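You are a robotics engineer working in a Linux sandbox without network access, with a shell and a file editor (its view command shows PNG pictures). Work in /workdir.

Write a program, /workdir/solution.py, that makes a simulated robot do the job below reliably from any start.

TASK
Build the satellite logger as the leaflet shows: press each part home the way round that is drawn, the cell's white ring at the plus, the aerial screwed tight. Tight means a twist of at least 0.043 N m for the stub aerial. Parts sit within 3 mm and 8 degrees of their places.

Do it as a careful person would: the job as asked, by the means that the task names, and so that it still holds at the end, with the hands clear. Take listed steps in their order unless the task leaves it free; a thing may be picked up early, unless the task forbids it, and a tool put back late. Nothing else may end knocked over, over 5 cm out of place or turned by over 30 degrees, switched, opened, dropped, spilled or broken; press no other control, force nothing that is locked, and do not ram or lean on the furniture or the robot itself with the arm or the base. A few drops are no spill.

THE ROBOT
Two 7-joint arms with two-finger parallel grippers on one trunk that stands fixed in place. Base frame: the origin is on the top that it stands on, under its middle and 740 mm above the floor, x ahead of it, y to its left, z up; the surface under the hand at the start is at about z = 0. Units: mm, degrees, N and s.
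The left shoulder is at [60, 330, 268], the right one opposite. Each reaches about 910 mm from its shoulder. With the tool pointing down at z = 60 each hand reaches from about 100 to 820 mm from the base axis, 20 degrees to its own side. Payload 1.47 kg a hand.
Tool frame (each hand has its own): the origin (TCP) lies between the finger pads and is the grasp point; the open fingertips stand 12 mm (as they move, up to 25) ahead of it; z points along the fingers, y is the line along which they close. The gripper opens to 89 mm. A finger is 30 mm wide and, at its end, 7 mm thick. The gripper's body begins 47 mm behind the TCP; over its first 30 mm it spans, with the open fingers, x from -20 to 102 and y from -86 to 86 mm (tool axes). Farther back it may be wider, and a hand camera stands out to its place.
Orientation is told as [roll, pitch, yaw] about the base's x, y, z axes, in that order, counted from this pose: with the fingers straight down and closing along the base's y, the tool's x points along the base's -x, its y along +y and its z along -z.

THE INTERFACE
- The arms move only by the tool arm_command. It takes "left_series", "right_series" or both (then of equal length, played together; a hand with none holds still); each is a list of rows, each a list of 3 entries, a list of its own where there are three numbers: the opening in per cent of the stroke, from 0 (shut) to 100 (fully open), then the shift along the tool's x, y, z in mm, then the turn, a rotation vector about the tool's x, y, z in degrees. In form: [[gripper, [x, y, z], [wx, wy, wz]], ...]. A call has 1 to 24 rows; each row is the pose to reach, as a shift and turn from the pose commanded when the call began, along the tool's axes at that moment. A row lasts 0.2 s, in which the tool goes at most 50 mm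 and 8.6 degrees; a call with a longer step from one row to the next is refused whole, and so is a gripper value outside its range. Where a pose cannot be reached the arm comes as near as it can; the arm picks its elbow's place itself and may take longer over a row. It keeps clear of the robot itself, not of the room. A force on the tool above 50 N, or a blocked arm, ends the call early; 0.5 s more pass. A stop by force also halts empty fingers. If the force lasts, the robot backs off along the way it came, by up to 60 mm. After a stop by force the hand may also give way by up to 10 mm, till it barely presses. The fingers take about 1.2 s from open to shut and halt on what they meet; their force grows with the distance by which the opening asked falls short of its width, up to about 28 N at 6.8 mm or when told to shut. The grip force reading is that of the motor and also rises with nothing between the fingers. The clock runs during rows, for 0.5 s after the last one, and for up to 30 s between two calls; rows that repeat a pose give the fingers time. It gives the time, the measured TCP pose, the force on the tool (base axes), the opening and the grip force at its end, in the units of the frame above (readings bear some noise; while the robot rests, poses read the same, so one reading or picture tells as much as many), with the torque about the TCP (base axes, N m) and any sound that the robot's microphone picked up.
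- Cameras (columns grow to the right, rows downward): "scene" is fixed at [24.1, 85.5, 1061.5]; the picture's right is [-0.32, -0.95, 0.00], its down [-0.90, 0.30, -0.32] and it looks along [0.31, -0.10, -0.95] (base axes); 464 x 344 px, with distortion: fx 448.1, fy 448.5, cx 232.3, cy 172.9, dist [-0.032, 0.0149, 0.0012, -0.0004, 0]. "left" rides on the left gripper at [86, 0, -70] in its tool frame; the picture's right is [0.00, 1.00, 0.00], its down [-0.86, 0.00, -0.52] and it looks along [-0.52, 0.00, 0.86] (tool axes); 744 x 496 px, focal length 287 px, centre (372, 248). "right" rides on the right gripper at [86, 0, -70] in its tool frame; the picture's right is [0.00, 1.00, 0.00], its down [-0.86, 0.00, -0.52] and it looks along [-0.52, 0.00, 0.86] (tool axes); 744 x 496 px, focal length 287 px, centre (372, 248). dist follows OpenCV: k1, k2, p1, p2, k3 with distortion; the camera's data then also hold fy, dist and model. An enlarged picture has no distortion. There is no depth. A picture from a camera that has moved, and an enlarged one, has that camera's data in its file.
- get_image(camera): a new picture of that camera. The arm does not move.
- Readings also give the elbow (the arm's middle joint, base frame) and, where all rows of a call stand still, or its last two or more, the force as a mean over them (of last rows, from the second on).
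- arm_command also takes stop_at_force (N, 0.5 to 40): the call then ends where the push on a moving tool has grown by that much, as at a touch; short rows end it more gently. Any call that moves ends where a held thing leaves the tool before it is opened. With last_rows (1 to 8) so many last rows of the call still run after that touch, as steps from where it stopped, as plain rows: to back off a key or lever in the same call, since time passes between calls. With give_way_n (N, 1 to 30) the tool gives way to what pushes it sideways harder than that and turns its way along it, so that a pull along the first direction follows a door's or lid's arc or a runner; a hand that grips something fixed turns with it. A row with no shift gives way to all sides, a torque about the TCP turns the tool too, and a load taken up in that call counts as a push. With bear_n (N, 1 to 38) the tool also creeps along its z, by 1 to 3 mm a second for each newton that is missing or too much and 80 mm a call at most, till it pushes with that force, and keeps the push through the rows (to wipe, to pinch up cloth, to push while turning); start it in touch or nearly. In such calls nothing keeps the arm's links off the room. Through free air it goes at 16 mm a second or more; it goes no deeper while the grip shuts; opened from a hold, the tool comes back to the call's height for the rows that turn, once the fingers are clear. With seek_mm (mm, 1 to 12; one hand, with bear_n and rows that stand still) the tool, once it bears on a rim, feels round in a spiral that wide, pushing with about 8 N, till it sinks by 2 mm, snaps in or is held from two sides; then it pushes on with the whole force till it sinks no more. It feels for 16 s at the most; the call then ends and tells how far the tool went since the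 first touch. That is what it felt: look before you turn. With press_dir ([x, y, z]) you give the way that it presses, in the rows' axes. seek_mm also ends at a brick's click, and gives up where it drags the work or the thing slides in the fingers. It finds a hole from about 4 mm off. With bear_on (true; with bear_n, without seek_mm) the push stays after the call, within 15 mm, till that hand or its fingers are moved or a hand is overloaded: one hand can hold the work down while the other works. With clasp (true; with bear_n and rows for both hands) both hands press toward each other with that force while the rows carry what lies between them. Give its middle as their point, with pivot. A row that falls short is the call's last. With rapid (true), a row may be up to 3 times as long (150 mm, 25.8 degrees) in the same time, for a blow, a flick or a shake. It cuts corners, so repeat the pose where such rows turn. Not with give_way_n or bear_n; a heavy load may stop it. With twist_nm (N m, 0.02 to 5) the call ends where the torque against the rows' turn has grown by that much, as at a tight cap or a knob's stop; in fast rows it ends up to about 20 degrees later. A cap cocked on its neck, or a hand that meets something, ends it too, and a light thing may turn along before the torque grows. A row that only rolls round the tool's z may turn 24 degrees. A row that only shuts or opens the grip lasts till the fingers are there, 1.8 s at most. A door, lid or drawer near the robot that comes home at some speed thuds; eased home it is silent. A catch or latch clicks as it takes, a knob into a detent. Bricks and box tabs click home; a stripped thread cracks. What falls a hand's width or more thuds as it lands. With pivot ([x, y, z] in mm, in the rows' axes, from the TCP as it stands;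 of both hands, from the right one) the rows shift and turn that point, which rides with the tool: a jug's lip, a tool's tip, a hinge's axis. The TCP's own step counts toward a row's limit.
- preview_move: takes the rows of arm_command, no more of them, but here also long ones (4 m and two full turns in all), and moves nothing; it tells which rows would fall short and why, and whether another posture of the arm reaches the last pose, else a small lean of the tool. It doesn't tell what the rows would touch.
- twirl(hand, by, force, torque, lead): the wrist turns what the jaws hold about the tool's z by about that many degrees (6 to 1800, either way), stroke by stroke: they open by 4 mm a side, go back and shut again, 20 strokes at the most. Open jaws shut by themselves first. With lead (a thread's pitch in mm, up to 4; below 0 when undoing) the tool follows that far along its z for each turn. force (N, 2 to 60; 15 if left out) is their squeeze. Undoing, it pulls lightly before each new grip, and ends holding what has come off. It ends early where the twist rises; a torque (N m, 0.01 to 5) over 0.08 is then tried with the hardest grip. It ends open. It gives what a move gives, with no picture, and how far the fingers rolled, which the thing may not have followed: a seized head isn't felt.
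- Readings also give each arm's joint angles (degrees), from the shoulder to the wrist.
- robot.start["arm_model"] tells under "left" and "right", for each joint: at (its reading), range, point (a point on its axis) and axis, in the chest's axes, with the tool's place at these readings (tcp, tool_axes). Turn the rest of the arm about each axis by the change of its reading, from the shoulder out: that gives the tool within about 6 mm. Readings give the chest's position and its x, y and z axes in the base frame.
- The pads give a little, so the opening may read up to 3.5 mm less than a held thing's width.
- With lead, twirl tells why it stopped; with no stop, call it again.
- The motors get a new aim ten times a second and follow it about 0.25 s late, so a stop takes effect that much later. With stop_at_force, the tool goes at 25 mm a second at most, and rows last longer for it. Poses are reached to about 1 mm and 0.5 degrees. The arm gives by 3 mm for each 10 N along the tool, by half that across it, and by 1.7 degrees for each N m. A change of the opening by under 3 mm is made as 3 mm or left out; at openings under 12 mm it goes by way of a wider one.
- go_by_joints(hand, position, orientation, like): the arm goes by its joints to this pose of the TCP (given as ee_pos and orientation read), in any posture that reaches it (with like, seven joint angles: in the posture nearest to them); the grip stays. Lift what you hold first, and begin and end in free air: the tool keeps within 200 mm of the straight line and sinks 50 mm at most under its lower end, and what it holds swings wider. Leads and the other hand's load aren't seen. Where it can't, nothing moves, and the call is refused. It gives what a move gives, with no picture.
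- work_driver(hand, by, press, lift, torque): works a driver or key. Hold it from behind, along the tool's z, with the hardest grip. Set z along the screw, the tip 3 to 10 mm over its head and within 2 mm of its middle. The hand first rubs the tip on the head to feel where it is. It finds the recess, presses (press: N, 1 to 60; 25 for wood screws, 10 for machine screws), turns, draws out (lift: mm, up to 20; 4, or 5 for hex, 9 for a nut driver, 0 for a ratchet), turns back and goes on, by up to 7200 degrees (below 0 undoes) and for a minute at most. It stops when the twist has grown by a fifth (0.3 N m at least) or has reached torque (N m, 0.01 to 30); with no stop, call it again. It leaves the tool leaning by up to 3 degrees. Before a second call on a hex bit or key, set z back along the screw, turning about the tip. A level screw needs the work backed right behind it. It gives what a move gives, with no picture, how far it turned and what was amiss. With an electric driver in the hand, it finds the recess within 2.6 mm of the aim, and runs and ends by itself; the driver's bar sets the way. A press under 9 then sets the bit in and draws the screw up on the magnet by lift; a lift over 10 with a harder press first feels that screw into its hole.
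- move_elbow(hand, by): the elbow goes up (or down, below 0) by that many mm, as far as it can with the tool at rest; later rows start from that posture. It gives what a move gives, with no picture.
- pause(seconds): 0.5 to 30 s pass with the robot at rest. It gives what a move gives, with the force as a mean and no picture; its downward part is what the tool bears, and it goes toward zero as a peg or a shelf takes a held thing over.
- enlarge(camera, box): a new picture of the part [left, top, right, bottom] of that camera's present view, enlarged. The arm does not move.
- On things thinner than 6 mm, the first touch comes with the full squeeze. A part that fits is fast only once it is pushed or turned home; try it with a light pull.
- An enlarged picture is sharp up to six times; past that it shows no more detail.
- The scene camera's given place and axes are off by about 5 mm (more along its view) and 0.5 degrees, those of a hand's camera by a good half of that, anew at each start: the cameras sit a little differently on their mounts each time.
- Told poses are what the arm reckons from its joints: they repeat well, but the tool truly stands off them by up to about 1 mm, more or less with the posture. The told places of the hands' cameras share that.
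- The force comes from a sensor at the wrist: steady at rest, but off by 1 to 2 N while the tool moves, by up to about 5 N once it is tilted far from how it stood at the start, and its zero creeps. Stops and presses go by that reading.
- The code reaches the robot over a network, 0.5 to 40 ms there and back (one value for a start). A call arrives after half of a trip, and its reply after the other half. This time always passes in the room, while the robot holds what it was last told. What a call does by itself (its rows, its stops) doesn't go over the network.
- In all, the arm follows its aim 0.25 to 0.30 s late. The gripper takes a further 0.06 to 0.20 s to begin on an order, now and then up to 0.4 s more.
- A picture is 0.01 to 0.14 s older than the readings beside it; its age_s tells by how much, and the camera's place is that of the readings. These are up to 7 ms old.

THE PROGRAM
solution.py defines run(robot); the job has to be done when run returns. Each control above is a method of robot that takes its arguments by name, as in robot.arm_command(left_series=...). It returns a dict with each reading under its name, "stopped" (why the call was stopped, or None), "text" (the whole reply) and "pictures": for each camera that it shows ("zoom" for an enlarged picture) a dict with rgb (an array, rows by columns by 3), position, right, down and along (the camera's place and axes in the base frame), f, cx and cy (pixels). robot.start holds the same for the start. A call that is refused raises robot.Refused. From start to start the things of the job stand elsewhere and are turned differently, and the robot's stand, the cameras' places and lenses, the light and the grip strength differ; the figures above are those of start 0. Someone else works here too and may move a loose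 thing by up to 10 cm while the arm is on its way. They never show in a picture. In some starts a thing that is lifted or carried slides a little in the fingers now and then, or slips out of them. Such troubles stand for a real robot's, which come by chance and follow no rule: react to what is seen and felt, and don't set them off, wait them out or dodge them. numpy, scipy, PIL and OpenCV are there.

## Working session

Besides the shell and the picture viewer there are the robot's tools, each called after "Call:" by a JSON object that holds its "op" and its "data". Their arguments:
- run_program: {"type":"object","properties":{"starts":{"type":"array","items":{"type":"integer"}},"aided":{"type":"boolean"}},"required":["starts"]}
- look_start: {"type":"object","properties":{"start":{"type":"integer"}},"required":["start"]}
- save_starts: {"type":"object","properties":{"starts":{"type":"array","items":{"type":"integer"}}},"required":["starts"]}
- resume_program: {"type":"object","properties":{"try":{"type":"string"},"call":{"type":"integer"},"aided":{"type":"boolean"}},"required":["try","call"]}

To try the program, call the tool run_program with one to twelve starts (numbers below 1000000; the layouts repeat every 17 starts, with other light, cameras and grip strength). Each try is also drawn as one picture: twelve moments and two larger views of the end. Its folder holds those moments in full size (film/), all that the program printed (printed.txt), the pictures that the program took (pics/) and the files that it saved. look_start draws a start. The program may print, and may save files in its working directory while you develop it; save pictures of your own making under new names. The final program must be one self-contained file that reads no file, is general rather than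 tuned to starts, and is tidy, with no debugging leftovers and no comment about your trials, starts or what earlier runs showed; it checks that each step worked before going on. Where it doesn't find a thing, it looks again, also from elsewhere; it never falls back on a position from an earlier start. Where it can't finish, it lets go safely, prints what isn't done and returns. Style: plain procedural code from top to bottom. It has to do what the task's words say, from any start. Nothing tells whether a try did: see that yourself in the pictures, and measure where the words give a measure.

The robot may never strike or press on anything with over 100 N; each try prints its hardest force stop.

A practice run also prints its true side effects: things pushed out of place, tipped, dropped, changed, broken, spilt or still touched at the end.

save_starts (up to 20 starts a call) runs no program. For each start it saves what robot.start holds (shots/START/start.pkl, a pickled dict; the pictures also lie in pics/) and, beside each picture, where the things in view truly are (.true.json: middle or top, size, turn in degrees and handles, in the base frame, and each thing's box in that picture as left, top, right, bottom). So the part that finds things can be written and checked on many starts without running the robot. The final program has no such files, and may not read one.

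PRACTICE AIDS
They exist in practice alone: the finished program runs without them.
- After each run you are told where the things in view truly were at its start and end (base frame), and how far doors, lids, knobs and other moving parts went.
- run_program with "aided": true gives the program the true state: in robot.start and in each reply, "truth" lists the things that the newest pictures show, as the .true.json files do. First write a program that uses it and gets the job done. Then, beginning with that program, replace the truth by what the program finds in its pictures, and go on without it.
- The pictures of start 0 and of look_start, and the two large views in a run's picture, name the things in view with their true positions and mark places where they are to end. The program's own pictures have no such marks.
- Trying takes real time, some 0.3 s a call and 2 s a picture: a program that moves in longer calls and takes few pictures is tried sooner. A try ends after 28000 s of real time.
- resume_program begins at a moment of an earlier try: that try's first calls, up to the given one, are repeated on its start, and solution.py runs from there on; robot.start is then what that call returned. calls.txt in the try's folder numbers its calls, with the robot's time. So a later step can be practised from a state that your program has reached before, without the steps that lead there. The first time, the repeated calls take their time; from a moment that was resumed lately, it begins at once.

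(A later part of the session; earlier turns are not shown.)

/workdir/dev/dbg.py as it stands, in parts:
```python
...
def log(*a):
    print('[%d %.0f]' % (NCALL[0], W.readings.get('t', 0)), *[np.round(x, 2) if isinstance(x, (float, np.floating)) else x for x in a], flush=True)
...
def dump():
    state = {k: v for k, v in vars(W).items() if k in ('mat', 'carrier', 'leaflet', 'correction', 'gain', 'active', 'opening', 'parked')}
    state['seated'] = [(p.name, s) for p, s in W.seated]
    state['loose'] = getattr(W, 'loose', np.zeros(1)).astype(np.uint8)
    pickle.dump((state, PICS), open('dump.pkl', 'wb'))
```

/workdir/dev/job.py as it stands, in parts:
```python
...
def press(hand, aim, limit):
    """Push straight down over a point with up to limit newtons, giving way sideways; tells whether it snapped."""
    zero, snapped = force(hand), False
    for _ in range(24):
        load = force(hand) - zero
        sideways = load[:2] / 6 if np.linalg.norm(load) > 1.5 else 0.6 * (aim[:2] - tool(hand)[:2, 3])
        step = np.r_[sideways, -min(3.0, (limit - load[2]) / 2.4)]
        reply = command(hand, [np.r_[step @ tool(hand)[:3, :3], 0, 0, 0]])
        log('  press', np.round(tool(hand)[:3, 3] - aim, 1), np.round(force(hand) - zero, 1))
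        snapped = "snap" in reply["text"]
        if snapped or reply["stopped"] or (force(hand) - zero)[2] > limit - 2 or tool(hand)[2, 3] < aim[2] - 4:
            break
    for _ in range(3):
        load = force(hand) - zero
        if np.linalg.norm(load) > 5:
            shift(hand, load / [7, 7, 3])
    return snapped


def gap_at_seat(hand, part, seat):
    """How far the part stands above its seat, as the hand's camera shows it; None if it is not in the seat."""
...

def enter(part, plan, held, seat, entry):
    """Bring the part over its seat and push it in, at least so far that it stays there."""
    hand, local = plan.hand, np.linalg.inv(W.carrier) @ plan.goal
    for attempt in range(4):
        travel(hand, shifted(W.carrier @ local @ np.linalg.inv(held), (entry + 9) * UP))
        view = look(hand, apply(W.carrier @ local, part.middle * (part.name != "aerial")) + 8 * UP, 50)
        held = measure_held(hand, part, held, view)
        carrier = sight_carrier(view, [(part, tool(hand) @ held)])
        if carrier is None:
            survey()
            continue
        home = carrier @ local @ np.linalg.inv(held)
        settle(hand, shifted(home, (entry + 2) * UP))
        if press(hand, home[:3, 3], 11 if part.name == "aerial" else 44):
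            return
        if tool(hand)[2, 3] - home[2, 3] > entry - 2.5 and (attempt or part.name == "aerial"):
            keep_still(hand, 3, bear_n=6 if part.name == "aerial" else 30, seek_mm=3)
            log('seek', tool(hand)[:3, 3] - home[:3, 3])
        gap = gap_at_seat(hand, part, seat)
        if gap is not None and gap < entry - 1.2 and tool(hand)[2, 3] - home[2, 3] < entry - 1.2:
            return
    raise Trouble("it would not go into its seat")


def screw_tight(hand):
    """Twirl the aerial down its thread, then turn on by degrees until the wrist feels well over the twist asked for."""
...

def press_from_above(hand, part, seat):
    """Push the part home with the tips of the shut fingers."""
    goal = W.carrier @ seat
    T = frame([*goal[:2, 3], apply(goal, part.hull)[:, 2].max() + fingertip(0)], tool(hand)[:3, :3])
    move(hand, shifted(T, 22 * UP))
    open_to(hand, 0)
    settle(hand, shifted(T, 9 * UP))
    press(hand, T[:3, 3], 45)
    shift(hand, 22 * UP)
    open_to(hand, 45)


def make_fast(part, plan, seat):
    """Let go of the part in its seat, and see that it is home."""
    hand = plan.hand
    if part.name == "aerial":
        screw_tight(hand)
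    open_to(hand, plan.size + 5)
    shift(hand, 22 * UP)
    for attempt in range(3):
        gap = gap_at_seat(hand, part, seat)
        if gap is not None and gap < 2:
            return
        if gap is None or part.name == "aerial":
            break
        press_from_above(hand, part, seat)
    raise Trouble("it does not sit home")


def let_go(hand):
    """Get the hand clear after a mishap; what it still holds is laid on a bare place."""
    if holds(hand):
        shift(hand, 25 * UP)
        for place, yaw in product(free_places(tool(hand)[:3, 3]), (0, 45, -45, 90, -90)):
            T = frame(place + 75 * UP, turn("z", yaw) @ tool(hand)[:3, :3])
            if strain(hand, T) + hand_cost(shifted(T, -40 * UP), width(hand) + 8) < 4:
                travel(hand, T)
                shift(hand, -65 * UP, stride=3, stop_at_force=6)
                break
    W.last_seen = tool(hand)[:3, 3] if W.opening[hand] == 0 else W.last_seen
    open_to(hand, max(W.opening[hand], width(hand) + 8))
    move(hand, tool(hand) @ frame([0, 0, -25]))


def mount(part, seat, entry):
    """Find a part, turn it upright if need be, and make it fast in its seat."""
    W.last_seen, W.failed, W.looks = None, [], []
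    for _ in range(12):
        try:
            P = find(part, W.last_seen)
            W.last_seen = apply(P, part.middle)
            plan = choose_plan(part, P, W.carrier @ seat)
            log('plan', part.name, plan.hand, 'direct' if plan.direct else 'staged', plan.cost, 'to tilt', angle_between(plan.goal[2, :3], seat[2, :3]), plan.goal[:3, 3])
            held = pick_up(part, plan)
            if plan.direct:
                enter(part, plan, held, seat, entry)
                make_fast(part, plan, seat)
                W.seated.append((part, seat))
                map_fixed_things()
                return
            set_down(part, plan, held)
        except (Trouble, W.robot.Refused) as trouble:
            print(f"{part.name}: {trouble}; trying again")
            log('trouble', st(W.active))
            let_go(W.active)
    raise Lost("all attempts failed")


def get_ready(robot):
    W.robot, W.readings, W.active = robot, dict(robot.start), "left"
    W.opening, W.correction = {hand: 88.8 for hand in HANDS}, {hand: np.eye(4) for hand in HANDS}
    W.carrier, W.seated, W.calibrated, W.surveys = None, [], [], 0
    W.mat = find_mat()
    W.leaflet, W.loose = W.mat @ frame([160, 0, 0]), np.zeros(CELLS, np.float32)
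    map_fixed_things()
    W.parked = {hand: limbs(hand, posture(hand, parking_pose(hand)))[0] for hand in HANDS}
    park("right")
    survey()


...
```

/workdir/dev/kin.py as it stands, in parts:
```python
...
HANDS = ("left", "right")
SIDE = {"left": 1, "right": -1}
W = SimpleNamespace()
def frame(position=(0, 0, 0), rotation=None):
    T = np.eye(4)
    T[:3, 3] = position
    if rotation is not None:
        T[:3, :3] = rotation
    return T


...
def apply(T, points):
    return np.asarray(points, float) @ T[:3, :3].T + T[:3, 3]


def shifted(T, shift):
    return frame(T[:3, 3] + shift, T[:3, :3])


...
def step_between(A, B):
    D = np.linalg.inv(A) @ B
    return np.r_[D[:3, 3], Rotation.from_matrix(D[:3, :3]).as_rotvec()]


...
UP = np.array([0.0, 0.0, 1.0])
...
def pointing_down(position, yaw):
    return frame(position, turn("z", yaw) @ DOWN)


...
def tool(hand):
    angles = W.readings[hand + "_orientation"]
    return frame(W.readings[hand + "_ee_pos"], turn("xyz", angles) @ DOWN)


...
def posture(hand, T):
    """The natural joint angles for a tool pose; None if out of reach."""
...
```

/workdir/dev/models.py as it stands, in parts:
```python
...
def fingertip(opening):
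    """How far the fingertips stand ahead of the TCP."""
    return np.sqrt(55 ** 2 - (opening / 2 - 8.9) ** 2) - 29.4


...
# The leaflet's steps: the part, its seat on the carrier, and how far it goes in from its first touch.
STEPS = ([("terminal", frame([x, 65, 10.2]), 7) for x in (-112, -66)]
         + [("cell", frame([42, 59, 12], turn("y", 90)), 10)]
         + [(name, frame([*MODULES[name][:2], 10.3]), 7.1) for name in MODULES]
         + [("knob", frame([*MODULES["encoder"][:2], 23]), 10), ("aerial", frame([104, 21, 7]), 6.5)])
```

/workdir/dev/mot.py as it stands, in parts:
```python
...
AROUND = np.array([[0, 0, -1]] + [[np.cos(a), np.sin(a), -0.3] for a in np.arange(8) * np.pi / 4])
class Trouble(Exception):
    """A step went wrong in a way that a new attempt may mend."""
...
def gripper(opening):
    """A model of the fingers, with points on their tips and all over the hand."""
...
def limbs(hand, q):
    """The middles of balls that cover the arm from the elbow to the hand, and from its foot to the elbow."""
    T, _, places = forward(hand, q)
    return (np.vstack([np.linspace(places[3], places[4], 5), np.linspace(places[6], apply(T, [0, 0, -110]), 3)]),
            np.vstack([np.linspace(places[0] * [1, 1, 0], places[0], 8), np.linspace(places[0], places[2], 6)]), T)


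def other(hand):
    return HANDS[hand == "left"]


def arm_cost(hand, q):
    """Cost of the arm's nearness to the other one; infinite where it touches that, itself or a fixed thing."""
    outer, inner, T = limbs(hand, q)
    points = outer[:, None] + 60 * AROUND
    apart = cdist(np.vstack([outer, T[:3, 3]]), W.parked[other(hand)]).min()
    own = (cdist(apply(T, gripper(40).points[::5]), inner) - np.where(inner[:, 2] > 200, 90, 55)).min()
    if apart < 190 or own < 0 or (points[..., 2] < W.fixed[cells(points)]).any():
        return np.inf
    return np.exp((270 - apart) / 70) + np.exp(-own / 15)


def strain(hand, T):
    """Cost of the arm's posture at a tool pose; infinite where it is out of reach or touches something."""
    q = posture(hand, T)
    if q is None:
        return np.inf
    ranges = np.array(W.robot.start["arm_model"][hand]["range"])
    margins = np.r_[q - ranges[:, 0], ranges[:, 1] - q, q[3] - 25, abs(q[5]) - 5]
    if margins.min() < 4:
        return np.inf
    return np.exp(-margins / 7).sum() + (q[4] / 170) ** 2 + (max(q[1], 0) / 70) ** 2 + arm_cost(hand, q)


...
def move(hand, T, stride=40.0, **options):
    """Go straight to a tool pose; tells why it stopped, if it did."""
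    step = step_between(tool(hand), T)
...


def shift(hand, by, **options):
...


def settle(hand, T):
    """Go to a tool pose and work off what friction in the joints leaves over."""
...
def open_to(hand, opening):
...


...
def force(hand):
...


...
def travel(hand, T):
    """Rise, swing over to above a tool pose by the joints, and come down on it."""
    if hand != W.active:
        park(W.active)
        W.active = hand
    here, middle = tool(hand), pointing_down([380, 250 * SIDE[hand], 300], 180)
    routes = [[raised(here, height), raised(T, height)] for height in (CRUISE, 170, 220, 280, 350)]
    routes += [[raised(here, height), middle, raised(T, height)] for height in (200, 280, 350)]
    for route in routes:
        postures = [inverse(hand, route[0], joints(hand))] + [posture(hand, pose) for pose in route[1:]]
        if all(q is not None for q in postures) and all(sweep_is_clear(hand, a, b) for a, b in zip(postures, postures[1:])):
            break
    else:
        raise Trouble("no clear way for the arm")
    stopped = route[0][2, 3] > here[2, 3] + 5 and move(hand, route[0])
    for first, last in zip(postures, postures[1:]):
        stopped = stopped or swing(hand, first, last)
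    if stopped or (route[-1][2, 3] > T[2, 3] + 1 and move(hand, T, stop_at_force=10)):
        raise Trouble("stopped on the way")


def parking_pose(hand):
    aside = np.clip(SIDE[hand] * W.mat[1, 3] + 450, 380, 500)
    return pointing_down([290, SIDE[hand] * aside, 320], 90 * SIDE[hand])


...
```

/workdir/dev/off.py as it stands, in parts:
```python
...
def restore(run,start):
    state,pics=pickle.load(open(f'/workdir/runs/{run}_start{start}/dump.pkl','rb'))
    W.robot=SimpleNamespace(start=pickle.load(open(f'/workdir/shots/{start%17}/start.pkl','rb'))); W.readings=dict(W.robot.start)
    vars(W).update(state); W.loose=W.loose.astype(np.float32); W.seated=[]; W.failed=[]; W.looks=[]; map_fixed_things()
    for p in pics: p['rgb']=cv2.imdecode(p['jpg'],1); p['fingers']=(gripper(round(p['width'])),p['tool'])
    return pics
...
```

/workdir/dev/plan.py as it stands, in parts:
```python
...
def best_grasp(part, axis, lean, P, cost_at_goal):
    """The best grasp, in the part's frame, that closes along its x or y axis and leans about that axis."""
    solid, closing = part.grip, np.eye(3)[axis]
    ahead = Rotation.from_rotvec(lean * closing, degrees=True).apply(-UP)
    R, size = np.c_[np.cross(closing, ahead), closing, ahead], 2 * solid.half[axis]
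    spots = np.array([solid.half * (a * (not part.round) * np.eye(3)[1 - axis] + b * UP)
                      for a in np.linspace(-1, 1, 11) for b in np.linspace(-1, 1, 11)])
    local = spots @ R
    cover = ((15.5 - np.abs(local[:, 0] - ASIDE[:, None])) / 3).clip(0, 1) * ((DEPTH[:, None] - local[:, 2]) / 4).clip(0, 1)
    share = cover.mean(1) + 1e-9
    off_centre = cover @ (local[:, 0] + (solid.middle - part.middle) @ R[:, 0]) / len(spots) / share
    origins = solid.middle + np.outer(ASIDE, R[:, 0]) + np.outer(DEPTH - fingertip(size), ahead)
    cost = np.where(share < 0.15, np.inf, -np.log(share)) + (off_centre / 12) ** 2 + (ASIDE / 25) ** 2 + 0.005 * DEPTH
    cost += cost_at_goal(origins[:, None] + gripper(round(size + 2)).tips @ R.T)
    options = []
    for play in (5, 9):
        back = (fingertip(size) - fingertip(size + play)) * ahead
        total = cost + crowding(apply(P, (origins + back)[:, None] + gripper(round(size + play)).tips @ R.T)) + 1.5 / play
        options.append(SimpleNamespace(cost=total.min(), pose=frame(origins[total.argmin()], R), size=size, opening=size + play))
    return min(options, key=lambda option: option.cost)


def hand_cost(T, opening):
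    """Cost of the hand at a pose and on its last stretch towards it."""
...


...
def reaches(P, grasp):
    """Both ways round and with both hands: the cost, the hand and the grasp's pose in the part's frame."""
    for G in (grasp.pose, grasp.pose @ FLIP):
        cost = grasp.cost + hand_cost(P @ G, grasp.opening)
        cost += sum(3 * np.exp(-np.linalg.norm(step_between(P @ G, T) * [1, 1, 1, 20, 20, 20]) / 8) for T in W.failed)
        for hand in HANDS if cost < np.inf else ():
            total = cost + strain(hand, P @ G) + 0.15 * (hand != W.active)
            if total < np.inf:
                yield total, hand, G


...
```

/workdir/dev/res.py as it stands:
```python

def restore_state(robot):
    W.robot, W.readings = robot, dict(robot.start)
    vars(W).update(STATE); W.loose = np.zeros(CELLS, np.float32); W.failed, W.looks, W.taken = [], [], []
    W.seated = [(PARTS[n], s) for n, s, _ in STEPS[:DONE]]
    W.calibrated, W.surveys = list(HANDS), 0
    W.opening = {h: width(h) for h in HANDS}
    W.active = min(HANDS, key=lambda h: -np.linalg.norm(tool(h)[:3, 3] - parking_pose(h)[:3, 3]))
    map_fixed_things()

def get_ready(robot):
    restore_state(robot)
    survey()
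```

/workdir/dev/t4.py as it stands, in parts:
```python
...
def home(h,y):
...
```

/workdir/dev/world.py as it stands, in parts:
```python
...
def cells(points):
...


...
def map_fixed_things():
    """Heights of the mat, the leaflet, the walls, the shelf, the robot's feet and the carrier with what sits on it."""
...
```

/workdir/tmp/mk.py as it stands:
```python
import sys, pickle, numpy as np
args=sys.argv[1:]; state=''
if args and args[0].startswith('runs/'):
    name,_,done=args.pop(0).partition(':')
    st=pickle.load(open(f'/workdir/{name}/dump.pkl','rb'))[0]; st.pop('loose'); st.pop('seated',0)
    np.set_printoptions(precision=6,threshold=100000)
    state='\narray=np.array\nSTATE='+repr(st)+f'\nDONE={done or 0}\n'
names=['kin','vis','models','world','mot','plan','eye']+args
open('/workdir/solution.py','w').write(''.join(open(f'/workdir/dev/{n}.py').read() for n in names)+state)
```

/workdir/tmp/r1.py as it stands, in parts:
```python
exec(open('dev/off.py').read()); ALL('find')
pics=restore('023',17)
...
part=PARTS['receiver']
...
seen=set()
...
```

```bash
cd /workdir; python3 - <<'E'
s=open('dev/mot.py').read()
s=s.replace('''    outer, inner, T = limbs(hand, q)
    points = outer[:, None] + 60 * AROUND
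    apart = cdist(np.vstack([outer, T[:3, 3]]), W.parked[other(hand)]).min()
    own = (cdist(apply(T, gripper(40).points[::5]), inner) - np.where(inner[:, 2] > 200, 90, 55)).min()
    if apart < 190 or own < 0 or (points[..., 2] < W.fixed[cells(points)]).any():
        return np.inf
    return np.exp((270 - apart) / 70) + np.exp(-own / 15)
''','''    outer, inner, T = limbs(hand, q)
    others_outer, others_inner, _ = W.parked[other(hand)]
    points, inner = outer[:, None] + 60 * AROUND, np.vstack([inner, others_inner])
    apart = min(cdist(np.vstack([outer, T[:3, 3]]), others_outer).min() - 190, cdist(outer, others_inner).min() - 140)
    room = (cdist(apply(T, gripper(40).points[::5]), inner) - np.where(inner[:, 2] > 200, 95, 55)).min()
    if min(apart, room) < 0 or (points[..., 2] < W.fixed[cells(points)]).any():
        return np.inf
    return 3 * np.exp(-apart / 40) + np.exp(-room / 15)
''')
s=s.replace('''    return np.exp(-margins / 7).sum() + (q[4] / 170) ** 2 + (max(q[1], 0) / 70) ** 2 + arm_cost(hand, q)
''','''    cost = np.exp(-margins / 7).sum() + (q[4] / 170) ** 2 + (max(q[1], 0) / 70) ** 2
    return cost + arm_cost(hand, q) + likeness_cost(T, W.barred[hand], 60, 120)


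def likeness_cost(T, poses, reach, lever):
    """Cost of being near poses that have failed; a turn counts by the way that it makes at the lever's end."""
    return sum(3 * np.exp(-np.linalg.norm(step_between(T, pose) * np.repeat([1, lever], 3)) / reach) for pose in poses)
''')
s=s.replace('''    here, middle = tool(hand), pointing_down([380, 250 * SIDE[hand], 300], 180)
''','''    W.barred[hand].append(T)
    here, middle = tool(hand), pointing_down([380, 250 * SIDE[hand], 300], 180)
''')
s=s.replace('''        raise Trouble("stopped on the way")
''','''        raise Trouble("stopped on the way")
    W.barred[hand].pop()
''')
s=s.replace('''    aside = np.clip(SIDE[hand] * W.mat[1, 3] + 450, 380, 500)
    return pointing_down([290, SIDE[hand] * aside, 320], 90 * SIDE[hand])
''','''    return pointing_down([250, 520 if hand == "left" else max(W.mat[1, 3], 0) - 520, 500], 90 * SIDE[hand])
''')
open('dev/mot.py','w').write(s)
s=open('dev/plan.py').read()
s=s.replace('''        cost = grasp.cost + hand_cost(P @ G, grasp.opening)
        cost += sum(3 * np.exp(-np.linalg.norm(step_between(P @ G, T) * [1, 1, 1, 20, 20, 20]) / 8) for T in W.failed)
''','''        cost = grasp.cost + hand_cost(P @ G, grasp.opening) + likeness_cost(P @ G, W.failed, 8, 20)
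''')
s=s.replace("gripper(round(size + 2)).tips @ R.T)","gripper(round(size - 2)).tips @ R.T)")
open('dev/plan.py','w').write(s)
s=open('dev/models.py').read()
s=s.replace("frame([x, 65, 10.2]), 7)","frame([x, 65, 9.8]), 7)").replace("10.3]), 7.1)","10.6]), 6.8)")
open('dev/models.py','w').write(s)
s=open('dev/job.py').read()
s=s.replace('''    zero, snapped = force(hand), False
    for _ in range(24):
        load = force(hand) - zero
''','''    zero, asked = force(hand), tool(hand)[:3, 3]
    for _ in range(24):
        load = force(hand) - zero
''')
s=s.replace('''        snapped = "snap" in reply["text"]
        if snapped or reply["stopped"] or (force(hand) - zero)[2] > limit - 2 or tool(hand)[2, 3] < aim[2] - 4:
            break
    for _ in range(3):
        load = force(hand) - zero
        if np.linalg.norm(load) > 5:
            shift(hand, load / [7, 7, 3])
    return snapped
''','''        snapped, asked = "snap" in reply["text"], asked + step
        if snapped or reply["stopped"] or (force(hand) - zero)[2] > limit - 2 or tool(hand)[2, 3] < aim[2] - 4:
            break
    if not reply["stopped"]:
        shift(hand, 0.85 * (tool(hand)[:3, 3] - asked), stride=6)
    log('  eased', np.round(tool(hand)[:3, 3] - aim, 1), np.round(force(hand) - zero, 1))
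    return snapped
''')
s=s.replace('''    """Bring the part over its seat and push it in, at least so far that it stays there."""''','''    """Bring the part over its seat and push it in, at least so far that it stays there; tells whether it snapped."""''')
s=s.replace('''11 if part.name == "aerial" else 44):
            return
''','''11 if part.name == "aerial" else 40):
            return True
''')
s=s.replace('''home[2, 3] < entry - 1.2:
            return
''','''home[2, 3] < entry - 1.2:
            return False
''')
a=s.index('def press_from_above'); b=s.index('def let_go')
s=s[:a]+'''def press_from_above(hand, part, seat):
    """Push the part home with the tips of the shut fingers; tells whether it snapped."""
    goal = W.carrier @ seat
    T = frame([*goal[:2, 3], apply(goal, part.hull)[:, 2].max() + fingertip(0)], tool(hand)[:3, :3])
    move(hand, shifted(T, 22 * UP))
    open_to(hand, 0)
    settle(hand, shifted(T, 9 * UP))
    snapped = press(hand, T[:3, 3], 45)
    shift(hand, 15 * UP)
    open_to(hand, 45)
    return snapped


def make_fast(part, plan, seat, snapped):
    """Let go of the part in its seat, and see that it is home."""
    hand = plan.hand
    if part.name == "aerial":
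        screw_tight(hand)
    open_to(hand, plan.size + 6)
    shift(hand, 22 * UP)
    for _ in range(2 * (part.name != "aerial")):
        snapped = snapped or press_from_above(hand, part, seat)
    gap = gap_at_seat(hand, part, seat)
    if not snapped and (gap is None or gap > 1.5):
        raise Trouble("it does not sit home")


'''+s[b:]
s=s.replace('''                enter(part, plan, held, seat, entry)
                make_fast(part, plan, seat)
''','''                make_fast(part, plan, seat, enter(part, plan, held, seat, entry))
''')
s=s.replace("    W.last_seen, W.failed, W.looks = None, [], []\n","    W.last_seen, W.failed, W.looks, W.barred = None, [], [], {hand: [] for hand in HANDS}\n")
s=s.replace("W.carrier, W.seated, W.calibrated, W.surveys = None, [], [], 0","W.carrier, W.seated, W.calibrated, W.surveys, W.barred = None, [], [], 0, {hand: [] for hand in HANDS}")
s=s.replace("parking_pose(hand)))[0] for hand in HANDS}","parking_pose(hand))) for hand in HANDS}")
open('dev/job.py','w').write(s)
for f,k in (('dev/res.py','    map_fixed_things()\n'),):
    s=open(f).read()
    s=s.replace(k,k+"    W.barred = {h: [] for h in HANDS}; W.parked = {h: limbs(h, posture(h, parking_pose(h))) for h in HANDS}\n",1)
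    open(f,'w').write(s)
s=open('dev/off.py').read()
s=s.replace("W.seated=[]; W.failed=[]; W.looks=[]; map_fixed_things()","W.seated=[]; W.failed=[]; W.looks=[]; W.taken=[]; map_fixed_things(); W.barred={h:[] for h in HANDS}; W.parked={h:limbs(h,posture(h,parking_pose(h))) for h in HANDS}")
open('dev/off.py','w').write(s)
s=open('dev/dbg.py').read()
s=s.replace(", 'opening', 'parked')",", 'opening')")
open('dev/dbg.py','w').write(s)
E
sed -i "s/st.pop('seated',0)/st.pop('seated',0); st.pop('parked',0)/" tmp/mk.py
python3 tmp/r1.py 2>&1 | tail -22 | head -16; python3 tmp/mk.py find dbg job
```

```text
       [ -41.19, -228.36,  523.53]]), array([[  -0.  ,    1.  ,    0.  ,  249.99],
       [   1.  ,    0.  ,   -0.  , -519.99],
       [  -0.  ,    0.  ,   -1.  ,  499.97],
       [   0.  ,    0.  ,    0.  ,    1.  ]]))}
[(243, array([228., 363., 148.])), (245, array([260., 257., 148.])), (247, array([367., 283., 148.]))]
[[  0.91   0.41  -0.01 202.22]
 [ -0.41   0.91   0.01 297.58]
 [  0.01  -0.01   1.    17.28]
 [  0.     0.     0.     1.  ]] 0.6705587194414566
left False 4.33 [205.81 296.14  40.28] [ 0.79 -0.36 -0.49] [-0.45  0.2  -0.87] [ 17.16 -13.67  -0.   167.33  -3.8   55.57  -4.28]
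right True 4.69 [202.06 297.82  38.19] [ 0.41  0.91 -0.01] [ 0.01 -0.01 -1.  ] [77.42 46.84 -0.   80.2  -0.73 53.5  12.16]
right True 5.08 [202.06 297.82  38.19] [-0.41 -0.91  0.01] [ 0.01 -0.01 -1.  ] [  77.42   46.87   -0.     80.14   -0.73   53.53 -167.83]
right False 5.31 [204.25 296.83  38.69] [ 0.88 -0.4  -0.25] [-0.23  0.1  -0.97] [72.98 45.6   0.   83.47 18.48 50.97 85.64]
left False 5.61 [205.72 305.97  39.66] [ 0.3   0.64 -0.71] [-0.29 -0.65 -0.7 ] [-28.23  -6.27   0.   167.53  30.2   61.    12.16]
right False 5.65 [205.81 296.14  40.28] [ 0.79 -0.36 -0.49] [-0.45  0.2  -0.87] [68.43 46.78  0.   83.37 36.75 54.87 69.89]
Traceback (most recent call last):
```

```bash
cd /workdir; sed -i 's/cdist(outer, others_inner).min() - 140)/cdist(outer, others_inner).min() - 110)/; s/return 3 \* np.exp(-apart \/ 40)/return 3 * np.exp(-apart \/ 30)/' dev/mot.py; python3 tmp/r1.py 2>&1 | tail -22 | grep -E '^(left|right|[0-9]+ )'; python3 tmp/mk.py find dbg job
```

```text
right True 2.94 [202.06 297.82  38.19] [ 0.41  0.91 -0.01] [ 0.01 -0.01 -1.  ] [77.42 46.84 -0.   80.2  -0.73 53.5  12.16]
right True 3.34 [202.06 297.82  38.19] [-0.41 -0.91  0.01] [ 0.01 -0.01 -1.  ] [  77.42   46.87   -0.     80.14   -0.73   53.53 -167.83]
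left False 4.33 [205.81 296.14  40.28] [ 0.79 -0.36 -0.49] [-0.45  0.2  -0.87] [ 17.16 -13.67  -0.   167.33  -3.8   55.57  -4.28]
right False 4.4 [204.25 296.83  38.69] [ 0.88 -0.4  -0.25] [-0.23  0.1  -0.97] [72.98 45.6   0.   83.47 18.48 50.97 85.64]
right False 5.16 [202.05 297.83  38.94] [ 0.41  0.91 -0.01] [ 0.01 -0.01 -1.  ] [77.42 46.77 -0.   80.19 -0.73 53.58 12.16]
right False 5.17 [205.81 296.14  40.28] [ 0.79 -0.36 -0.49] [-0.45  0.2  -0.87] [68.43 46.78  0.   83.37 36.75 54.87 69.89]
```

Call:
{"op": "run_program", "data": {"starts": [17,18,19], "aided": true}}

```text
start 17: the program crashed; ended at 0 s after 1 calls; force stops 0; side effects: none; picture: runs/026_start17/film.png
truly, at the start (base frame, mm): carrier board middle [308.0, -68.0, 29.0], turned -90.0 degrees; logger controller middle [189.0, 85.0, 6.0], turned 179.0 degrees; logger display middle [253.0, 177.0, 18.0], turned -90.0 degrees; satellite receiver middle [202.0, 298.0, 16.0], turned -24.0 degrees; motion sensor middle [333.0, 107.0, 18.0], turned -90.0 degrees; memory module middle [149.0, -5.0, 6.0], turned -66.0 degrees; radio module middle [272.0, 291.0, 15.0], turned 1.0 degrees; charging module middle [363.0, -449.0, 14.0], turned 110.0 degrees; menu encoder middle [206.0, -354.0, 16.0], turned 129.0 degrees; screw terminal middle [447.0, -216.0, 15.0], turned -85.0 degrees; screw terminal middle [233.0, -256.0, 15.0], turned 12.0 degrees; menu knob middle [278.0, -327.0, 16.0], turned 32.0 degrees; stub aerial middle [323.0, -383.0, 36.0], turned -90.0 degrees; logger cell middle [367.0, -337.0, 17.0], turned -177.0 degrees; leaflet middle [608.0, -62.0, 133.0], turned -89.0 degrees; logger work board middle [338.0, -68.0, 9.0], turned -90.0 degrees
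truly, at the end (base frame, mm): carrier board middle [308.0, -68.0, 29.0], turned -90.0 degrees; logger controller middle [189.0, 85.0, 6.0], turned 179.0 degrees; logger display middle [253.0, 177.0, 18.0], turned -90.0 degrees; satellite receiver middle [202.0, 298.0, 16.0], turned -24.0 degrees; motion sensor middle [333.0, 107.0, 18.0], turned -90.0 degrees; memory module middle [149.0, -5.0, 6.0], turned -66.0 degrees; radio module middle [272.0, 291.0, 15.0], turned 1.0 degrees; charging module middle [363.0, -449.0, 14.0], turned 110.0 degrees; menu encoder middle [206.0, -354.0, 16.0], turned 129.0 degrees; screw terminal middle [447.0, -216.0, 15.0], turned -85.0 degrees; screw terminal middle [233.0, -256.0, 15.0], turned 12.0 degrees; menu knob middle [278.0, -327.0, 16.0], turned 32.0 degrees; stub aerial middle [323.0, -383.0, 36.0], turned -90.0 degrees; logger cell middle [367.0, -337.0, 17.0], turned -177.0 degrees; leaflet middle [608.0, -62.0, 133.0], turned -89.0 degrees; logger work board middle [338.0, -68.0, 9.0], turned -90.0 degrees
Stopped: no clear way for the arm. Not done: terminal, terminal, cell, receiver, controller, radio, sensor, display, memory, charger, encoder, knob, aerial
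Traceback (most recent call last):
  File "solution.py", line 1565, in run
    park(W.active)
    ~~~~^^^^^^^^^^
  File "solution.py", line 832, in park
    travel(hand, parking_pose(hand))
    ~~~~~~^^^^^^^^^^^^^^^^^^^^^^^^^^
  File "solution.py", line 818, in travel
    raise Trouble("no clear way for the arm")
<run_path>.Trouble: no clear way for the arm

start 18: the program ran to its end; ended at 942 s after 692 calls; force stops 0; side effects: none; picture: runs/026_start18/film.png
truly, at the start (base frame, mm): carrier board middle [308.0, 32.0, 29.0], turned -90.0 degrees; logger controller middle [326.0, 397.0, 14.0], turned -155.0 degrees; logger display middle [253.0, 277.0, 18.0], turned -90.0 degrees; satellite receiver middle [170.0, 130.0, 8.0], turned 47.0 degrees; motion sensor middle [333.0, 207.0, 18.0], turned -90.0 degrees; memory module middle [208.0, 199.0, 14.0], turned 90.0 degrees; radio module middle [382.0, 295.0, 15.0], turned 144.0 degrees; charging module middle [177.0, -79.0, 6.0], turned -143.0 degrees; menu encoder middle [314.0, -249.0, 16.0], turned -91.0 degrees; screw terminal middle [476.0, -66.0, 15.0], turned -60.0 degrees; screw terminal middle [206.0, -294.0, 15.0], turned 121.0 degrees; menu knob middle [388.0, -286.0, 16.0], turned 94.0 degrees; stub aerial middle [323.0, -283.0, 36.0], turned -90.0 degrees; logger cell middle [441.0, -208.0, 17.0], turned -98.0 degrees; leaflet middle [621.0, 123.0, 133.0], turned -90.0 degrees; logger work board middle [338.0, 32.0, 9.0], turned -90.0 degrees
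truly, at the end (base frame, mm): carrier board middle [308.0, 32.0, 29.0], turned -90.0 degrees; logger controller middle [335.0, 114.0, 40.0], turned -91.0 degrees; logger display middle [253.0, 277.0, 18.0], turned -90.0 degrees; satellite receiver middle [332.0, 62.0, 42.0], turned -90.0 degrees; motion sensor middle [333.0, 207.0, 18.0], turned -90.0 degrees; memory module middle [207.0, 199.0, 14.0], turned 90.0 degrees; radio module middle [316.0, -65.0, 40.0], turned 163.0 degrees; charging module middle [177.0, -79.0, 6.0], turned -143.0 degrees; menu encoder middle [314.0, -250.0, 16.0], turned -91.0 degrees; screw terminal middle [374.0, 144.0, 44.0], turned -90.0 degrees; screw terminal middle [374.0, 98.0, 44.0], turned -90.0 degrees; menu knob middle [388.0, -286.0, 16.0], turned 93.0 degrees; stub aerial middle [323.0, -283.0, 36.0], turned -90.0 degrees; logger cell middle [368.0, -10.0, 44.0], turned -90.0 degrees
9] [-0.2 -0.2 -0.1]
[490 635]   eased [ 0.5 -0.3 -5.9] [-0.3 -0.3  0. ]
[493 638] carrier [ 0.1  0.1  0.2  0.  -0.   0. ] 0.82
[493 638] gap [0.1 0.  7.5 0.1 0.2 0.1] 0.37
radio: it does not sit home; trying again
[493 638] trouble p [316.9 -35.5  81.2] f [0.  0.  0.1] tq [0.0, 0.01, -0.01] w 44.7
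[503 648] inspect radio [381.49 292.57  16.07] [348.05 282.44  32.17] share 0.14 -0.67 tilt 97.15
[524 679] survey [337.42  32.48  -0.  ] [309.46  31.03  31.5 ] [522.64 111.98   0.01]
[531 698] inspect radio [334.68 206.25  17.22] [333.54 205.88  22.77] share 0.43 -0.11 tilt 69.36
[536 706]    REFUSED go_by_joints it found no way there; nothing moved {'position': array([210., 176., 148.]), 'like': array([ 73.,  16.,   0., 111.,   0.,  54., -47.])} [ 72.   37.3   1.8  77.7  -1.2  65.1 -45.9]
[537 708]    REFUSED go_by_joints it found no way there; nothing moved {'position': array([210., 176., 148.]), 'like': array([ 73.,  16.,   0., 111.,   0.,  54., -47.])} [ 74.1  26.7  -0.9  93.9   0.4  59.5 -46.8]
radio: stopped on the way; trying again
[537 708] trouble p [227.9 233.9 151.4] f [ 0.6 -0.1 -0.3] tq [0.02, 0.11, -0.01] w 88.8
[548 720] inspect radio [381.49 292.57  16.07] [346.81 282.4   30.71] share 0.08 -0.65 tilt 89.25
[570 752] survey [337.54  33.16  -0.  ] [309.46  31.03  31.5 ] [522.81 132.66   0.02]
[577 770] inspect radio [ 318.37 -216.82   12.91] [ 320.56 -214.14   13.36] share 0.16 0.14 tilt 106.76
[584 778] inspect radio [ 251.44 -210.93   11.92] [ 254.76 -214.74    9.84] share 0.32 0.15 tilt 106.55
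[605 806] survey [337.73  32.58  -0.01] [309.46  31.03  31.5 ] [523.02 132.03   0.02]
[612 825] inspect radio [204.73 197.22  13.5 ] [242.61 208.56  17.93] share 0.18 -0.02 tilt 110.96
[622 842] inspect radio [247.12 274.64  23.21] [246.24 274.72  18.82] share 0.32 0.36 tilt 103.23
[629 850] inspect radio [333.33 204.99  21.38] [333.82 204.14  14.52] share 0.44 -0.15 tilt 72.43
[651 880] survey [337.34  32.35  -0.01] [309.46  31.03  31.5 ] [522.56 111.84   0.03]
[658 898] inspect radio [247.26 276.3   23.03] [250.25 277.38  18.36] share 0.22 0.03 tilt 116.67
[667 913] inspect radio [256.61 343.93  16.83] [249.48 347.18  12.51] share 0.2 0.12 tilt 90.01
[675 924] inspect radio [331.21 206.33  20.38] [331.7  204.14  16.78] share 0.35 -0.04 tilt 85.29
[682 934] inspect radio [ 319.07 -213.53   15.57] [ 323.39 -211.2     9.58] share 0.13 0.2 tilt 112.25
Stopped: it is nowhere to be seen. Not done: radio, sensor, display, memory, charger, encoder, knob, aerial

start 19: the program ran to its end; ended at 966 s after 595 calls; force stops 0; side effects: none; picture: runs/026_start19/film.png
truly, at the start (base frame, mm): carrier board middle [347.0, 23.0, 29.0], turned 7.0 degrees; logger controller middle [86.0, 170.0, 6.0], turned -120.0 degrees; logger display middle [253.0, 277.0, 18.0], turned -90.0 degrees; satellite receiver middle [179.0, 352.0, 8.0], turned 63.0 degrees; motion sensor middle [333.0, 207.0, 18.0], turned -90.0 degrees; memory module middle [381.0, 303.0, 14.0], turned 110.0 degrees; radio module middle [356.0, 367.0, 14.0], turned -145.0 degrees; charging module middle [167.0, -316.0, 6.0], turned 34.0 degrees; menu encoder middle [174.0, -31.0, 8.0], turned -179.0 degrees; screw terminal middle [380.0, 161.0, 15.0], turned -121.0 degrees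; screw terminal middle [377.0, -264.0, 15.0], turned -13.0 degrees; menu knob middle [115.0, -252.0, 8.0], turned -158.0 degrees; stub aerial middle [323.0, -283.0, 36.0], turned -90.0 degrees; logger cell middle [394.0, -193.0, 21.0], turned -90.0 degrees; leaflet middle [621.0, 18.0, 133.0], turned -89.0 degrees; logger work board middle [338.0, 32.0, 9.0], turned -90.0 degrees
truly, at the end (base frame, mm): carrier board middle [347.0, 23.0, 29.0], turned 7.0 degrees; logger controller middle [86.0, 170.0, 6.0], turned -120.0 degrees; logger display middle [253.0, 277.0, 18.0], turned -90.0 degrees; satellite receiver middle [179.0, 352.0, 8.0], turned 63.0 degrees; motion sensor middle [333.0, 207.0, 18.0], turned -90.0 degrees; memory module middle [381.0, 303.0, 14.0], turned 110.0 degrees; radio module middle [356.0, 367.0, 14.0], turned -145.0 degrees; charging module middle [167.0, -316.0, 6.0], turned 34.0 degrees; menu encoder middle [174.0, -31.0, 8.0], turned -179.0 degrees; screw terminal middle [228.0, 75.0, 44.0], turned 7.0 degrees; screw terminal middle [274.0, 81.0, 44.0], turned 7.0 degrees; menu knob middle [115.0, -252.0, 8.0], turned -158.0 degrees; stub aerial middle [323.0, -283.0, 36.0], turned -90.0 degrees; logger cell middle [382.0, 88.0, 44.0], turned 7.0 degrees
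.52] [524.45  33.34   0.03]
[390 584] inspect receiver [354.01 292.67  10.42] [355.12 291.79  11.94] share 0.13 0.67 tilt 159.35
[397 598] inspect receiver [255.67 314.42  13.88] [252.27 312.37  17.36] share 0.16 0.72 tilt 167.65
[406 610] inspect receiver [254.4  185.97  21.85] [237.55 186.68  14.4 ] share 0.14 0.64 tilt 163.94
[428 643] survey [338.23  34.08  -0.01] [347.09  24.44  31.52] [490.14 -66.06   0.05]
[438 670] inspect receiver [538.21 196.03  18.31] [523.28 187.2   11.52] share 0.25 -0.36 tilt 64.18
[439 677]    REFUSED go_by_joints it found no way there; nothing moved {'position': array([171., 143., 270.]), 'like': array([  77.,    2.,   -0.,  108.,    0.,   70., -133.])} [  39.8   15.4    1.4  112.6   -0.3   51.9 -108.7]
[440 679]    REFUSED go_by_joints it found no way there; nothing moved {'position': array([171., 143., 270.]), 'like': array([  77.,    2.,   -0.,  108.,    0.,   70., -133.])} [  58.1    8.7    0.8  110.1   -0.1   61.5 -121.1]
receiver: stopped on the way; trying again
[440 679] trouble p [323.2 105.2 205.8] f [ 0.2 -0.3  0.3] tq [0.03, 0.03, 0.01] w 88.8
[450 701] inspect receiver [538.21 196.03  18.31] [534.89 178.63  23.62] share 0.3 0.32 tilt 122.27
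[472 733] survey [338.2   33.62  -0.01] [347.09  24.44  31.52] [490.16 -66.43   0.07]
[482 762] inspect receiver [ 83.21 173.1    9.01] [ 37.62 166.42  23.4 ] share 0.0 0.69 tilt 145.32
[489 776] inspect receiver [251.66 313.81  15.39] [255.3  319.99  16.58] share 0.07 0.69 tilt 166.18
[510 806] survey [338.34  33.34  -0.01] [347.09  24.44  31.52] [524.34  33.19   0.06]
[517 825] inspect receiver [ 92.97 170.03  10.08] [ 89.62 180.96  14.94] share 0.34 -0.25 tilt 58.76
[527 841] inspect receiver [357.53 278.63   5.53] [379.47 275.27  16.09] share 0.09 0.65 tilt 158.96
[535 856] inspect receiver [371.31 333.26   8.79] [376.   344.65  22.95] share 0.06 0.71 tilt 166.96
[557 889] survey [338.11  33.87  -0.01] [347.09  24.44  31.52] [489.92 -66.42   0.09]
[565 914] inspect receiver [538.21 195.67  18.93] [557.6  207.94  42.08] share 0.1 -0.02 tilt 22.64
[574 932] inspect receiver [ 89.69 172.56  10.11] [106.75 193.64  15.73] share 0.01 0.23 tilt 150.81
[582 945] inspect receiver [266.32 206.21   8.75] [264.26 188.73  23.21] share 0.13 0.66 tilt 151.76
[589 954] inspect receiver [254.71 243.57  18.71] [256.01 246.78  25.39] share 0.17 0.68 tilt 159.31
Stopped: it is nowhere to be seen. Not done: receiver, controller, radio, sensor, display, memory, charger, encoder, knob, aerial
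```

```bash
cd /workdir; cut -c1-170 runs/026_start18/printed.txt | sed -n '1,400p' | grep -n -E 'DONE controller' ; cut -c1-170 runs/026_start18/printed.txt | awk '/DONE controller/{f=1} f' | head -70; cut -c1-120 runs/026_start18/printed.txt | grep -E 'press|eased|snap|DONE' | head -40
```

```text
174:[421 554] DONE controller
[421 554] DONE controller
[429 570] inspect radio [381.09 292.39  15.98] [381.49 292.57  16.07] share 0.74 0.89 tilt 0.17
[429 570] plan radio left direct 0.36 to tilt 0.0 [316.07 -35.17  42.1 ]
[433 581] pre [ 0.4 -0.2  0.  -0.1 -0.2 -0.2] 0.9
[438 585] at [-0.3 -0.  -0.1  0.1 -0.1 -0. ] p [381.9 294.1  37.1] f [ 0.1  0.3 -0.4] tq [-0.05, 0.03, 0.0] w 40.8
[439 586] shut p [381.9 294.1  37.2] f [-0.2  0.3  0. ] tq [-0.06, 0.0, 0.0] w 32.1 32.0
[445 596] held [-3.1 -0.   1.2  0.6 -1.4  0.8] 0.86 plain 0.76 diff 4.21
[445 596] carrier [-0.5  0.1  0.4 -0.  -0.   0. ] 0.78
[451 602]   press [ 0.5 -0.1  5.4] [0.2 0.4 0.2]
[452 602]   press [ 0.4 -0.2  5. ] [0.  1.5 5.2]
[453 603]   press [ 0.5 -0.2  5. ] [-1.   3.2 10.3]
[454 604]   press [ 0.6 -0.4  5. ] [-2.8  6.2 17.4]
[455 604]   press [ 0.8 -0.2  4.8] [-3.9  6.2 22.2]
[456 605]   press [ 0.7 -0.2  4.8] [-5.2  6.4 27.4]
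[457 606]   press [ 0.7 -0.4  4.3] [-4.4  6.4 30.4]
[458 607]   press [ 0.6 -1.1  3. ] [-4.   3.7 31.3]
[459 608]   press [ 0.6 -1.6  1. ] [-2.4  2.5 33.7]
[460 608]   press [ 0.4 -2.1 -0.1] [-1.8  2.3 34.8]
[461 609]   press [ 0.3 -2.7 -2.1] [-3.1 -0.2 34.3]
[462 610]   press [ 0.1 -3.5 -4.4] [-1.8 -2.1 33.4]
[463 611]   eased [ 0.1 -3.8 -5.3] [ 0.5 -2.6  3.8]
[464 611] carrier [ 0.2  0.1  0.2  0.   0.  -0.1] 0.81
[464 611] gap [ 0.1 -0.1  4.6  0.9  4.1 -0.3] 0.5
[474 621]   press [-0.4  0.3  6.2] [0.3 0.  0.3]
[475 622]   press [-0.2  0.1  2.9] [ 0.2 -0.1  0.3]
[476 623]   press [-0.3  0.2 -0.3] [0.2 0.  0.4]
[477 623]   press [ 0.2  0.1 -3.1] [0.1 0.3 0.2]
[478 624]   press [-0.  -0.3 -6. ] [0.2 0.1 0.3]
[479 625]   eased [-0.  -0.3 -6. ] [0.5 0.  0.2]
[485 631]   press [ 0.7 -0.4  6.3] [-0.3 -0.2 -0.2]
[486 632]   press [-0.5  0.4  3.5] [-0.3 -0.4 -0.4]
[487 633]   press [-0.3  0.2  0.1] [-0.4 -0.1 -0.3]
[488 634]   press [ 0.3 -0.2 -3.1] [-0.3 -0.3 -0.1]
[489 634]   press [ 0.5 -0.4 -5.9] [-0.2 -0.2 -0.1]
[490 635]   eased [ 0.5 -0.3 -5.9] [-0.3 -0.3  0. ]
[493 638] carrier [ 0.1  0.1  0.2  0.  -0.   0. ] 0.82
[493 638] gap [0.1 0.  7.5 0.1 0.2 0.1] 0.37
radio: it does not sit home; trying again
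[493 638] trouble p [316.9 -35.5  81.2] f [0.  0.  0.1] tq [0.0, 0.01, -0.01] w 44.7
[503 648] inspect radio [381.49 292.57  16.07] [348.05 282.44  32.17] share 0.14 -0.67 tilt 97.15
[524 679] survey [337.42  32.48  -0.  ] [309.46  31.03  31.5 ] [522.64 111.98   0.01]
[531 698] inspect radio [334.68 206.25  17.22] [333.54 205.88  22.77] share 0.43 -0.11 tilt 69.36
[536 706]    REFUSED go_by_joints it found no way there; nothing moved {'position': array([210., 176., 148.]), 'like': array([ 73.,  16.,   0., 111.,   0.,  54., -47.])} 
[537 708]    REFUSED go_by_joints it found no way there; nothing moved {'position': array([210., 176., 148.]), 'like': array([ 73.,  16.,   0., 111.,   0.,  54., -47.])} 
radio: stopped on the way; trying again
[537 708] trouble p [227.9 233.9 151.4] f [ 0.6 -0.1 -0.3] tq [0.02, 0.11, -0.01] w 88.8
[548 720] inspect radio [381.49 292.57  16.07] [346.81 282.4   30.71] share 0.08 -0.65 tilt 89.25
[570 752] survey [337.54  33.16  -0.  ] [309.46  31.03  31.5 ] [522.81 132.66   0.02]
[577 770] inspect radio [ 318.37 -216.82   12.91] [ 320.56 -214.14   13.36] share 0.16 0.14 tilt 106.76
[584 778] inspect radio [ 251.44 -210.93   11.92] [ 254.76 -214.74    9.84] share 0.32 0.15 tilt 106.55
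[605 806] survey [337.73  32.58  -0.01] [309.46  31.03  31.5 ] [523.02 132.03   0.02]
[612 825] inspect radio [204.73 197.22  13.5 ] [242.61 208.56  17.93] share 0.18 -0.02 tilt 110.96
[622 842] inspect radio [247.12 274.64  23.21] [246.24 274.72  18.82] share 0.32 0.36 tilt 103.23
[629 850] inspect radio [333.33 204.99  21.38] [333.82 204.14  14.52] share 0.44 -0.15 tilt 72.43
[651 880] survey [337.34  32.35  -0.01] [309.46  31.03  31.5 ] [522.56 111.84   0.03]
[658 898] inspect radio [247.26 276.3   23.03] [250.25 277.38  18.36] share 0.22 0.03 tilt 116.67
[667 913] inspect radio [256.61 343.93  16.83] [249.48 347.18  12.51] share 0.2 0.12 tilt 90.01
[675 924] inspect radio [331.21 206.33  20.38] [331.7  204.14  16.78] share 0.35 -0.04 tilt 85.29
[682 934] inspect radio [ 319.07 -213.53   15.57] [ 323.39 -211.2     9.58] share 0.13 0.2 tilt 112.25
Stopped: it is nowhere to be seen. Not done: radio, sensor, display, memory, charger, encoder, knob, aerial
[112 171]   press [-0.6  0.7  5.9] [-0.4 -0.2  0.1]
[113 172]   press [ 0.2 -0.3  5. ] [-2.3  1.7  5.9]
[114 172]   press [ 0.3 -0.3  4.9] [-4.9  3.5 12.5]
[115 173]   press [0.5 0.  4.7] [-6.3  4.7 19. ]
[116 174]   press [0.4 0.5 4. ] [-5.3  4.3 21.8]
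[117 175]   press [0.4 0.5 4. ] [-6.   5.6 27.9]
[118 175]   press [0.4 0.4 4. ] [-7.2  5.9 34.3]
[119 176]   press [0.3 0.5 3.9] [-7.1  3.  36.9]
[120 177]   press [0.3 0.5 3.9] [-5.3  4.4 38. ]
[121 178]   press [0.2 0.5 3.7] [-4.3  3.9 39.1]
[122 179]   eased [-0.1  1.1  1.2] [ 2.9  0.4 -1.3]
[133 188]   press [-0.7 -0.4  5.6] [-0.1 -0.1 -0.3]
[134 189]   press [-0.2  0.4  3. ] [-0.1 -0.3 -0.4]
[135 189]   press [ 0.3 -0.1  0.5] [-0.3  0.   1.7]
[136 190]   press [ 0.6 -0.2  0.3] [-1.2  3.2  7.6]
[137 191]   press [0.9 0.  0.2] [-3.   2.3 13.1]
[138 192]    ! arm_command None heard: snap
[138 192]   press [ 0.6  0.1 -0.8] [-3.8  4.3 18.8]
[139 193]   eased [ 0.2  0.1 -0.6] [0.4 2.  2.8]
[142 195] DONE terminal
[237 333]   press [-0.7  0.9  5.8] [0.1 0.  0. ]
[238 333]   press [0.  0.5 5.2] [-1.3 -0.9  3.3]
[239 334]   press [0.1 0.5 5.1] [-3.6 -4.6 10.2]
[240 335]   press [0.1 0.4 5.1] [-4.1 -5.6 15. ]
[241 336]   press [0.1 0.3 5. ] [-4.7 -6.4 19.5]
[242 336]   press [0.  0.1 4.9] [-4.6 -5.9 23.1]
[243 337]   press [ 0.2 -0.6  3.6] [-4.9 -7.9 27. ]
[244 338]   press [ 0.1 -0.7  3.6] [-3.6 -5.7 28.5]
[245 339]   press [ 0.  -0.8  3.5] [-4.1 -6.3 33. ]
[246 339]   press [ 0.  -0.8  3.4] [-4.5 -7.1 37.6]
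[247 340]   press [-0.1 -0.9  3.3] [-3.2 -4.5 37.3]
[248 341]   press [-0.1 -1.   3.2] [-2.7 -3.9 38.2]
[249 342]    ! arm_command None heard: snap
[249 342]   eased [ 0.  -1.2 -2.8] [ 3.6  3.  -5.5]
[257 350]   press [0.1 0.  5.3] [0.3 0.  0.2]
[258 351]   press [0.3 0.  2.1] [ 0.2  0.2 -0.1]
[259 351]   press [ 0.1 -0.1  0. ] [0.3 0.  0. ]
[260 352]   press [ 0.2  0.1 -0.8] [-1.4 -1.9  4.8]
[261 353]   press [ 0.3  0.1 -0.9] [-1.8 -2.4  8.5]
[262 354]   press [ 0.4  0.2 -0.9] [-4.  -5.5 14.6]
```

```bash
cd /workdir; cut -c1-170 runs/026_start19/printed.txt | grep -v '  press' | awk '/DONE cell/{f=1} f' | head -30
```

```text
[281 375] DONE cell
[289 394] inspect receiver [ 90.96 168.42   8.81] [ 93.71 172.99   5.43] share 0.35 -0.15 tilt 118.66
[310 425] survey [337.95  33.72  -0.  ] [347.09  24.44  31.52] [489.72 -66.62   0.02]
receiver: no clear way for the arm; trying again
[311 440] trouble p [272.4 198.7 274.4] f [-0.3  0.4  0.1] tq [-0.07, -0.04, 0.0] w 88.4
[320 457] inspect receiver [ 89.93 169.26   7.61] [ 68.39 149.82  19.74] share 0.04 0.62 tilt 140.92
[342 487] survey [338.04  33.59  -0.  ] [347.09  24.44  31.52] [490.03 -66.43   0.03]
[351 515] inspect receiver [535.72 197.46  19.7 ] [541.47 208.08   0.75] share 0.29 0.32 tilt 172.71
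[359 529] inspect receiver [ 85.2  169.53  11.19] [ 41.24 165.66  20.13] share 0.0 0.52 tilt 150.88
[381 559] survey [338.45  33.51  -0.01] [347.09  24.44  31.52] [524.45  33.34   0.03]
[390 584] inspect receiver [354.01 292.67  10.42] [355.12 291.79  11.94] share 0.13 0.67 tilt 159.35
[397 598] inspect receiver [255.67 314.42  13.88] [252.27 312.37  17.36] share 0.16 0.72 tilt 167.65
[406 610] inspect receiver [254.4  185.97  21.85] [237.55 186.68  14.4 ] share 0.14 0.64 tilt 163.94
[428 643] survey [338.23  34.08  -0.01] [347.09  24.44  31.52] [490.14 -66.06   0.05]
[438 670] inspect receiver [538.21 196.03  18.31] [523.28 187.2   11.52] share 0.25 -0.36 tilt 64.18
[439 677]    REFUSED go_by_joints it found no way there; nothing moved {'position': array([171., 143., 270.]), 'like': array([  77.,    2.,   -0.,  108.,    0.,   70., -1
[440 679]    REFUSED go_by_joints it found no way there; nothing moved {'position': array([171., 143., 270.]), 'like': array([  77.,    2.,   -0.,  108.,    0.,   70., -1
receiver: stopped on the way; trying again
[440 679] trouble p [323.2 105.2 205.8] f [ 0.2 -0.3  0.3] tq [0.03, 0.03, 0.01] w 88.8
[450 701] inspect receiver [538.21 196.03  18.31] [534.89 178.63  23.62] share 0.3 0.32 tilt 122.27
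[472 733] survey [338.2   33.62  -0.01] [347.09  24.44  31.52] [490.16 -66.43   0.07]
[482 762] inspect receiver [ 83.21 173.1    9.01] [ 37.62 166.42  23.4 ] share 0.0 0.69 tilt 145.32
[489 776] inspect receiver [251.66 313.81  15.39] [255.3  319.99  16.58] share 0.07 0.69 tilt 166.18
[510 806] survey [338.34  33.34  -0.01] [347.09  24.44  31.52] [524.34  33.19   0.06]
[517 825] inspect receiver [ 92.97 170.03  10.08] [ 89.62 180.96  14.94] share 0.34 -0.25 tilt 58.76
[527 841] inspect receiver [357.53 278.63   5.53] [379.47 275.27  16.09] share 0.09 0.65 tilt 158.96
[535 856] inspect receiver [371.31 333.26   8.79] [376.   344.65  22.95] share 0.06 0.71 tilt 166.96
[557 889] survey [338.11  33.87  -0.01] [347.09  24.44  31.52] [489.92 -66.42   0.09]
[565 914] inspect receiver [538.21 195.67  18.93] [557.6  207.94  42.08] share 0.1 -0.02 tilt 22.64
[574 932] inspect receiver [ 89.69 172.56  10.11] [106.75 193.64  15.73] share 0.01 0.23 tilt 150.81
```

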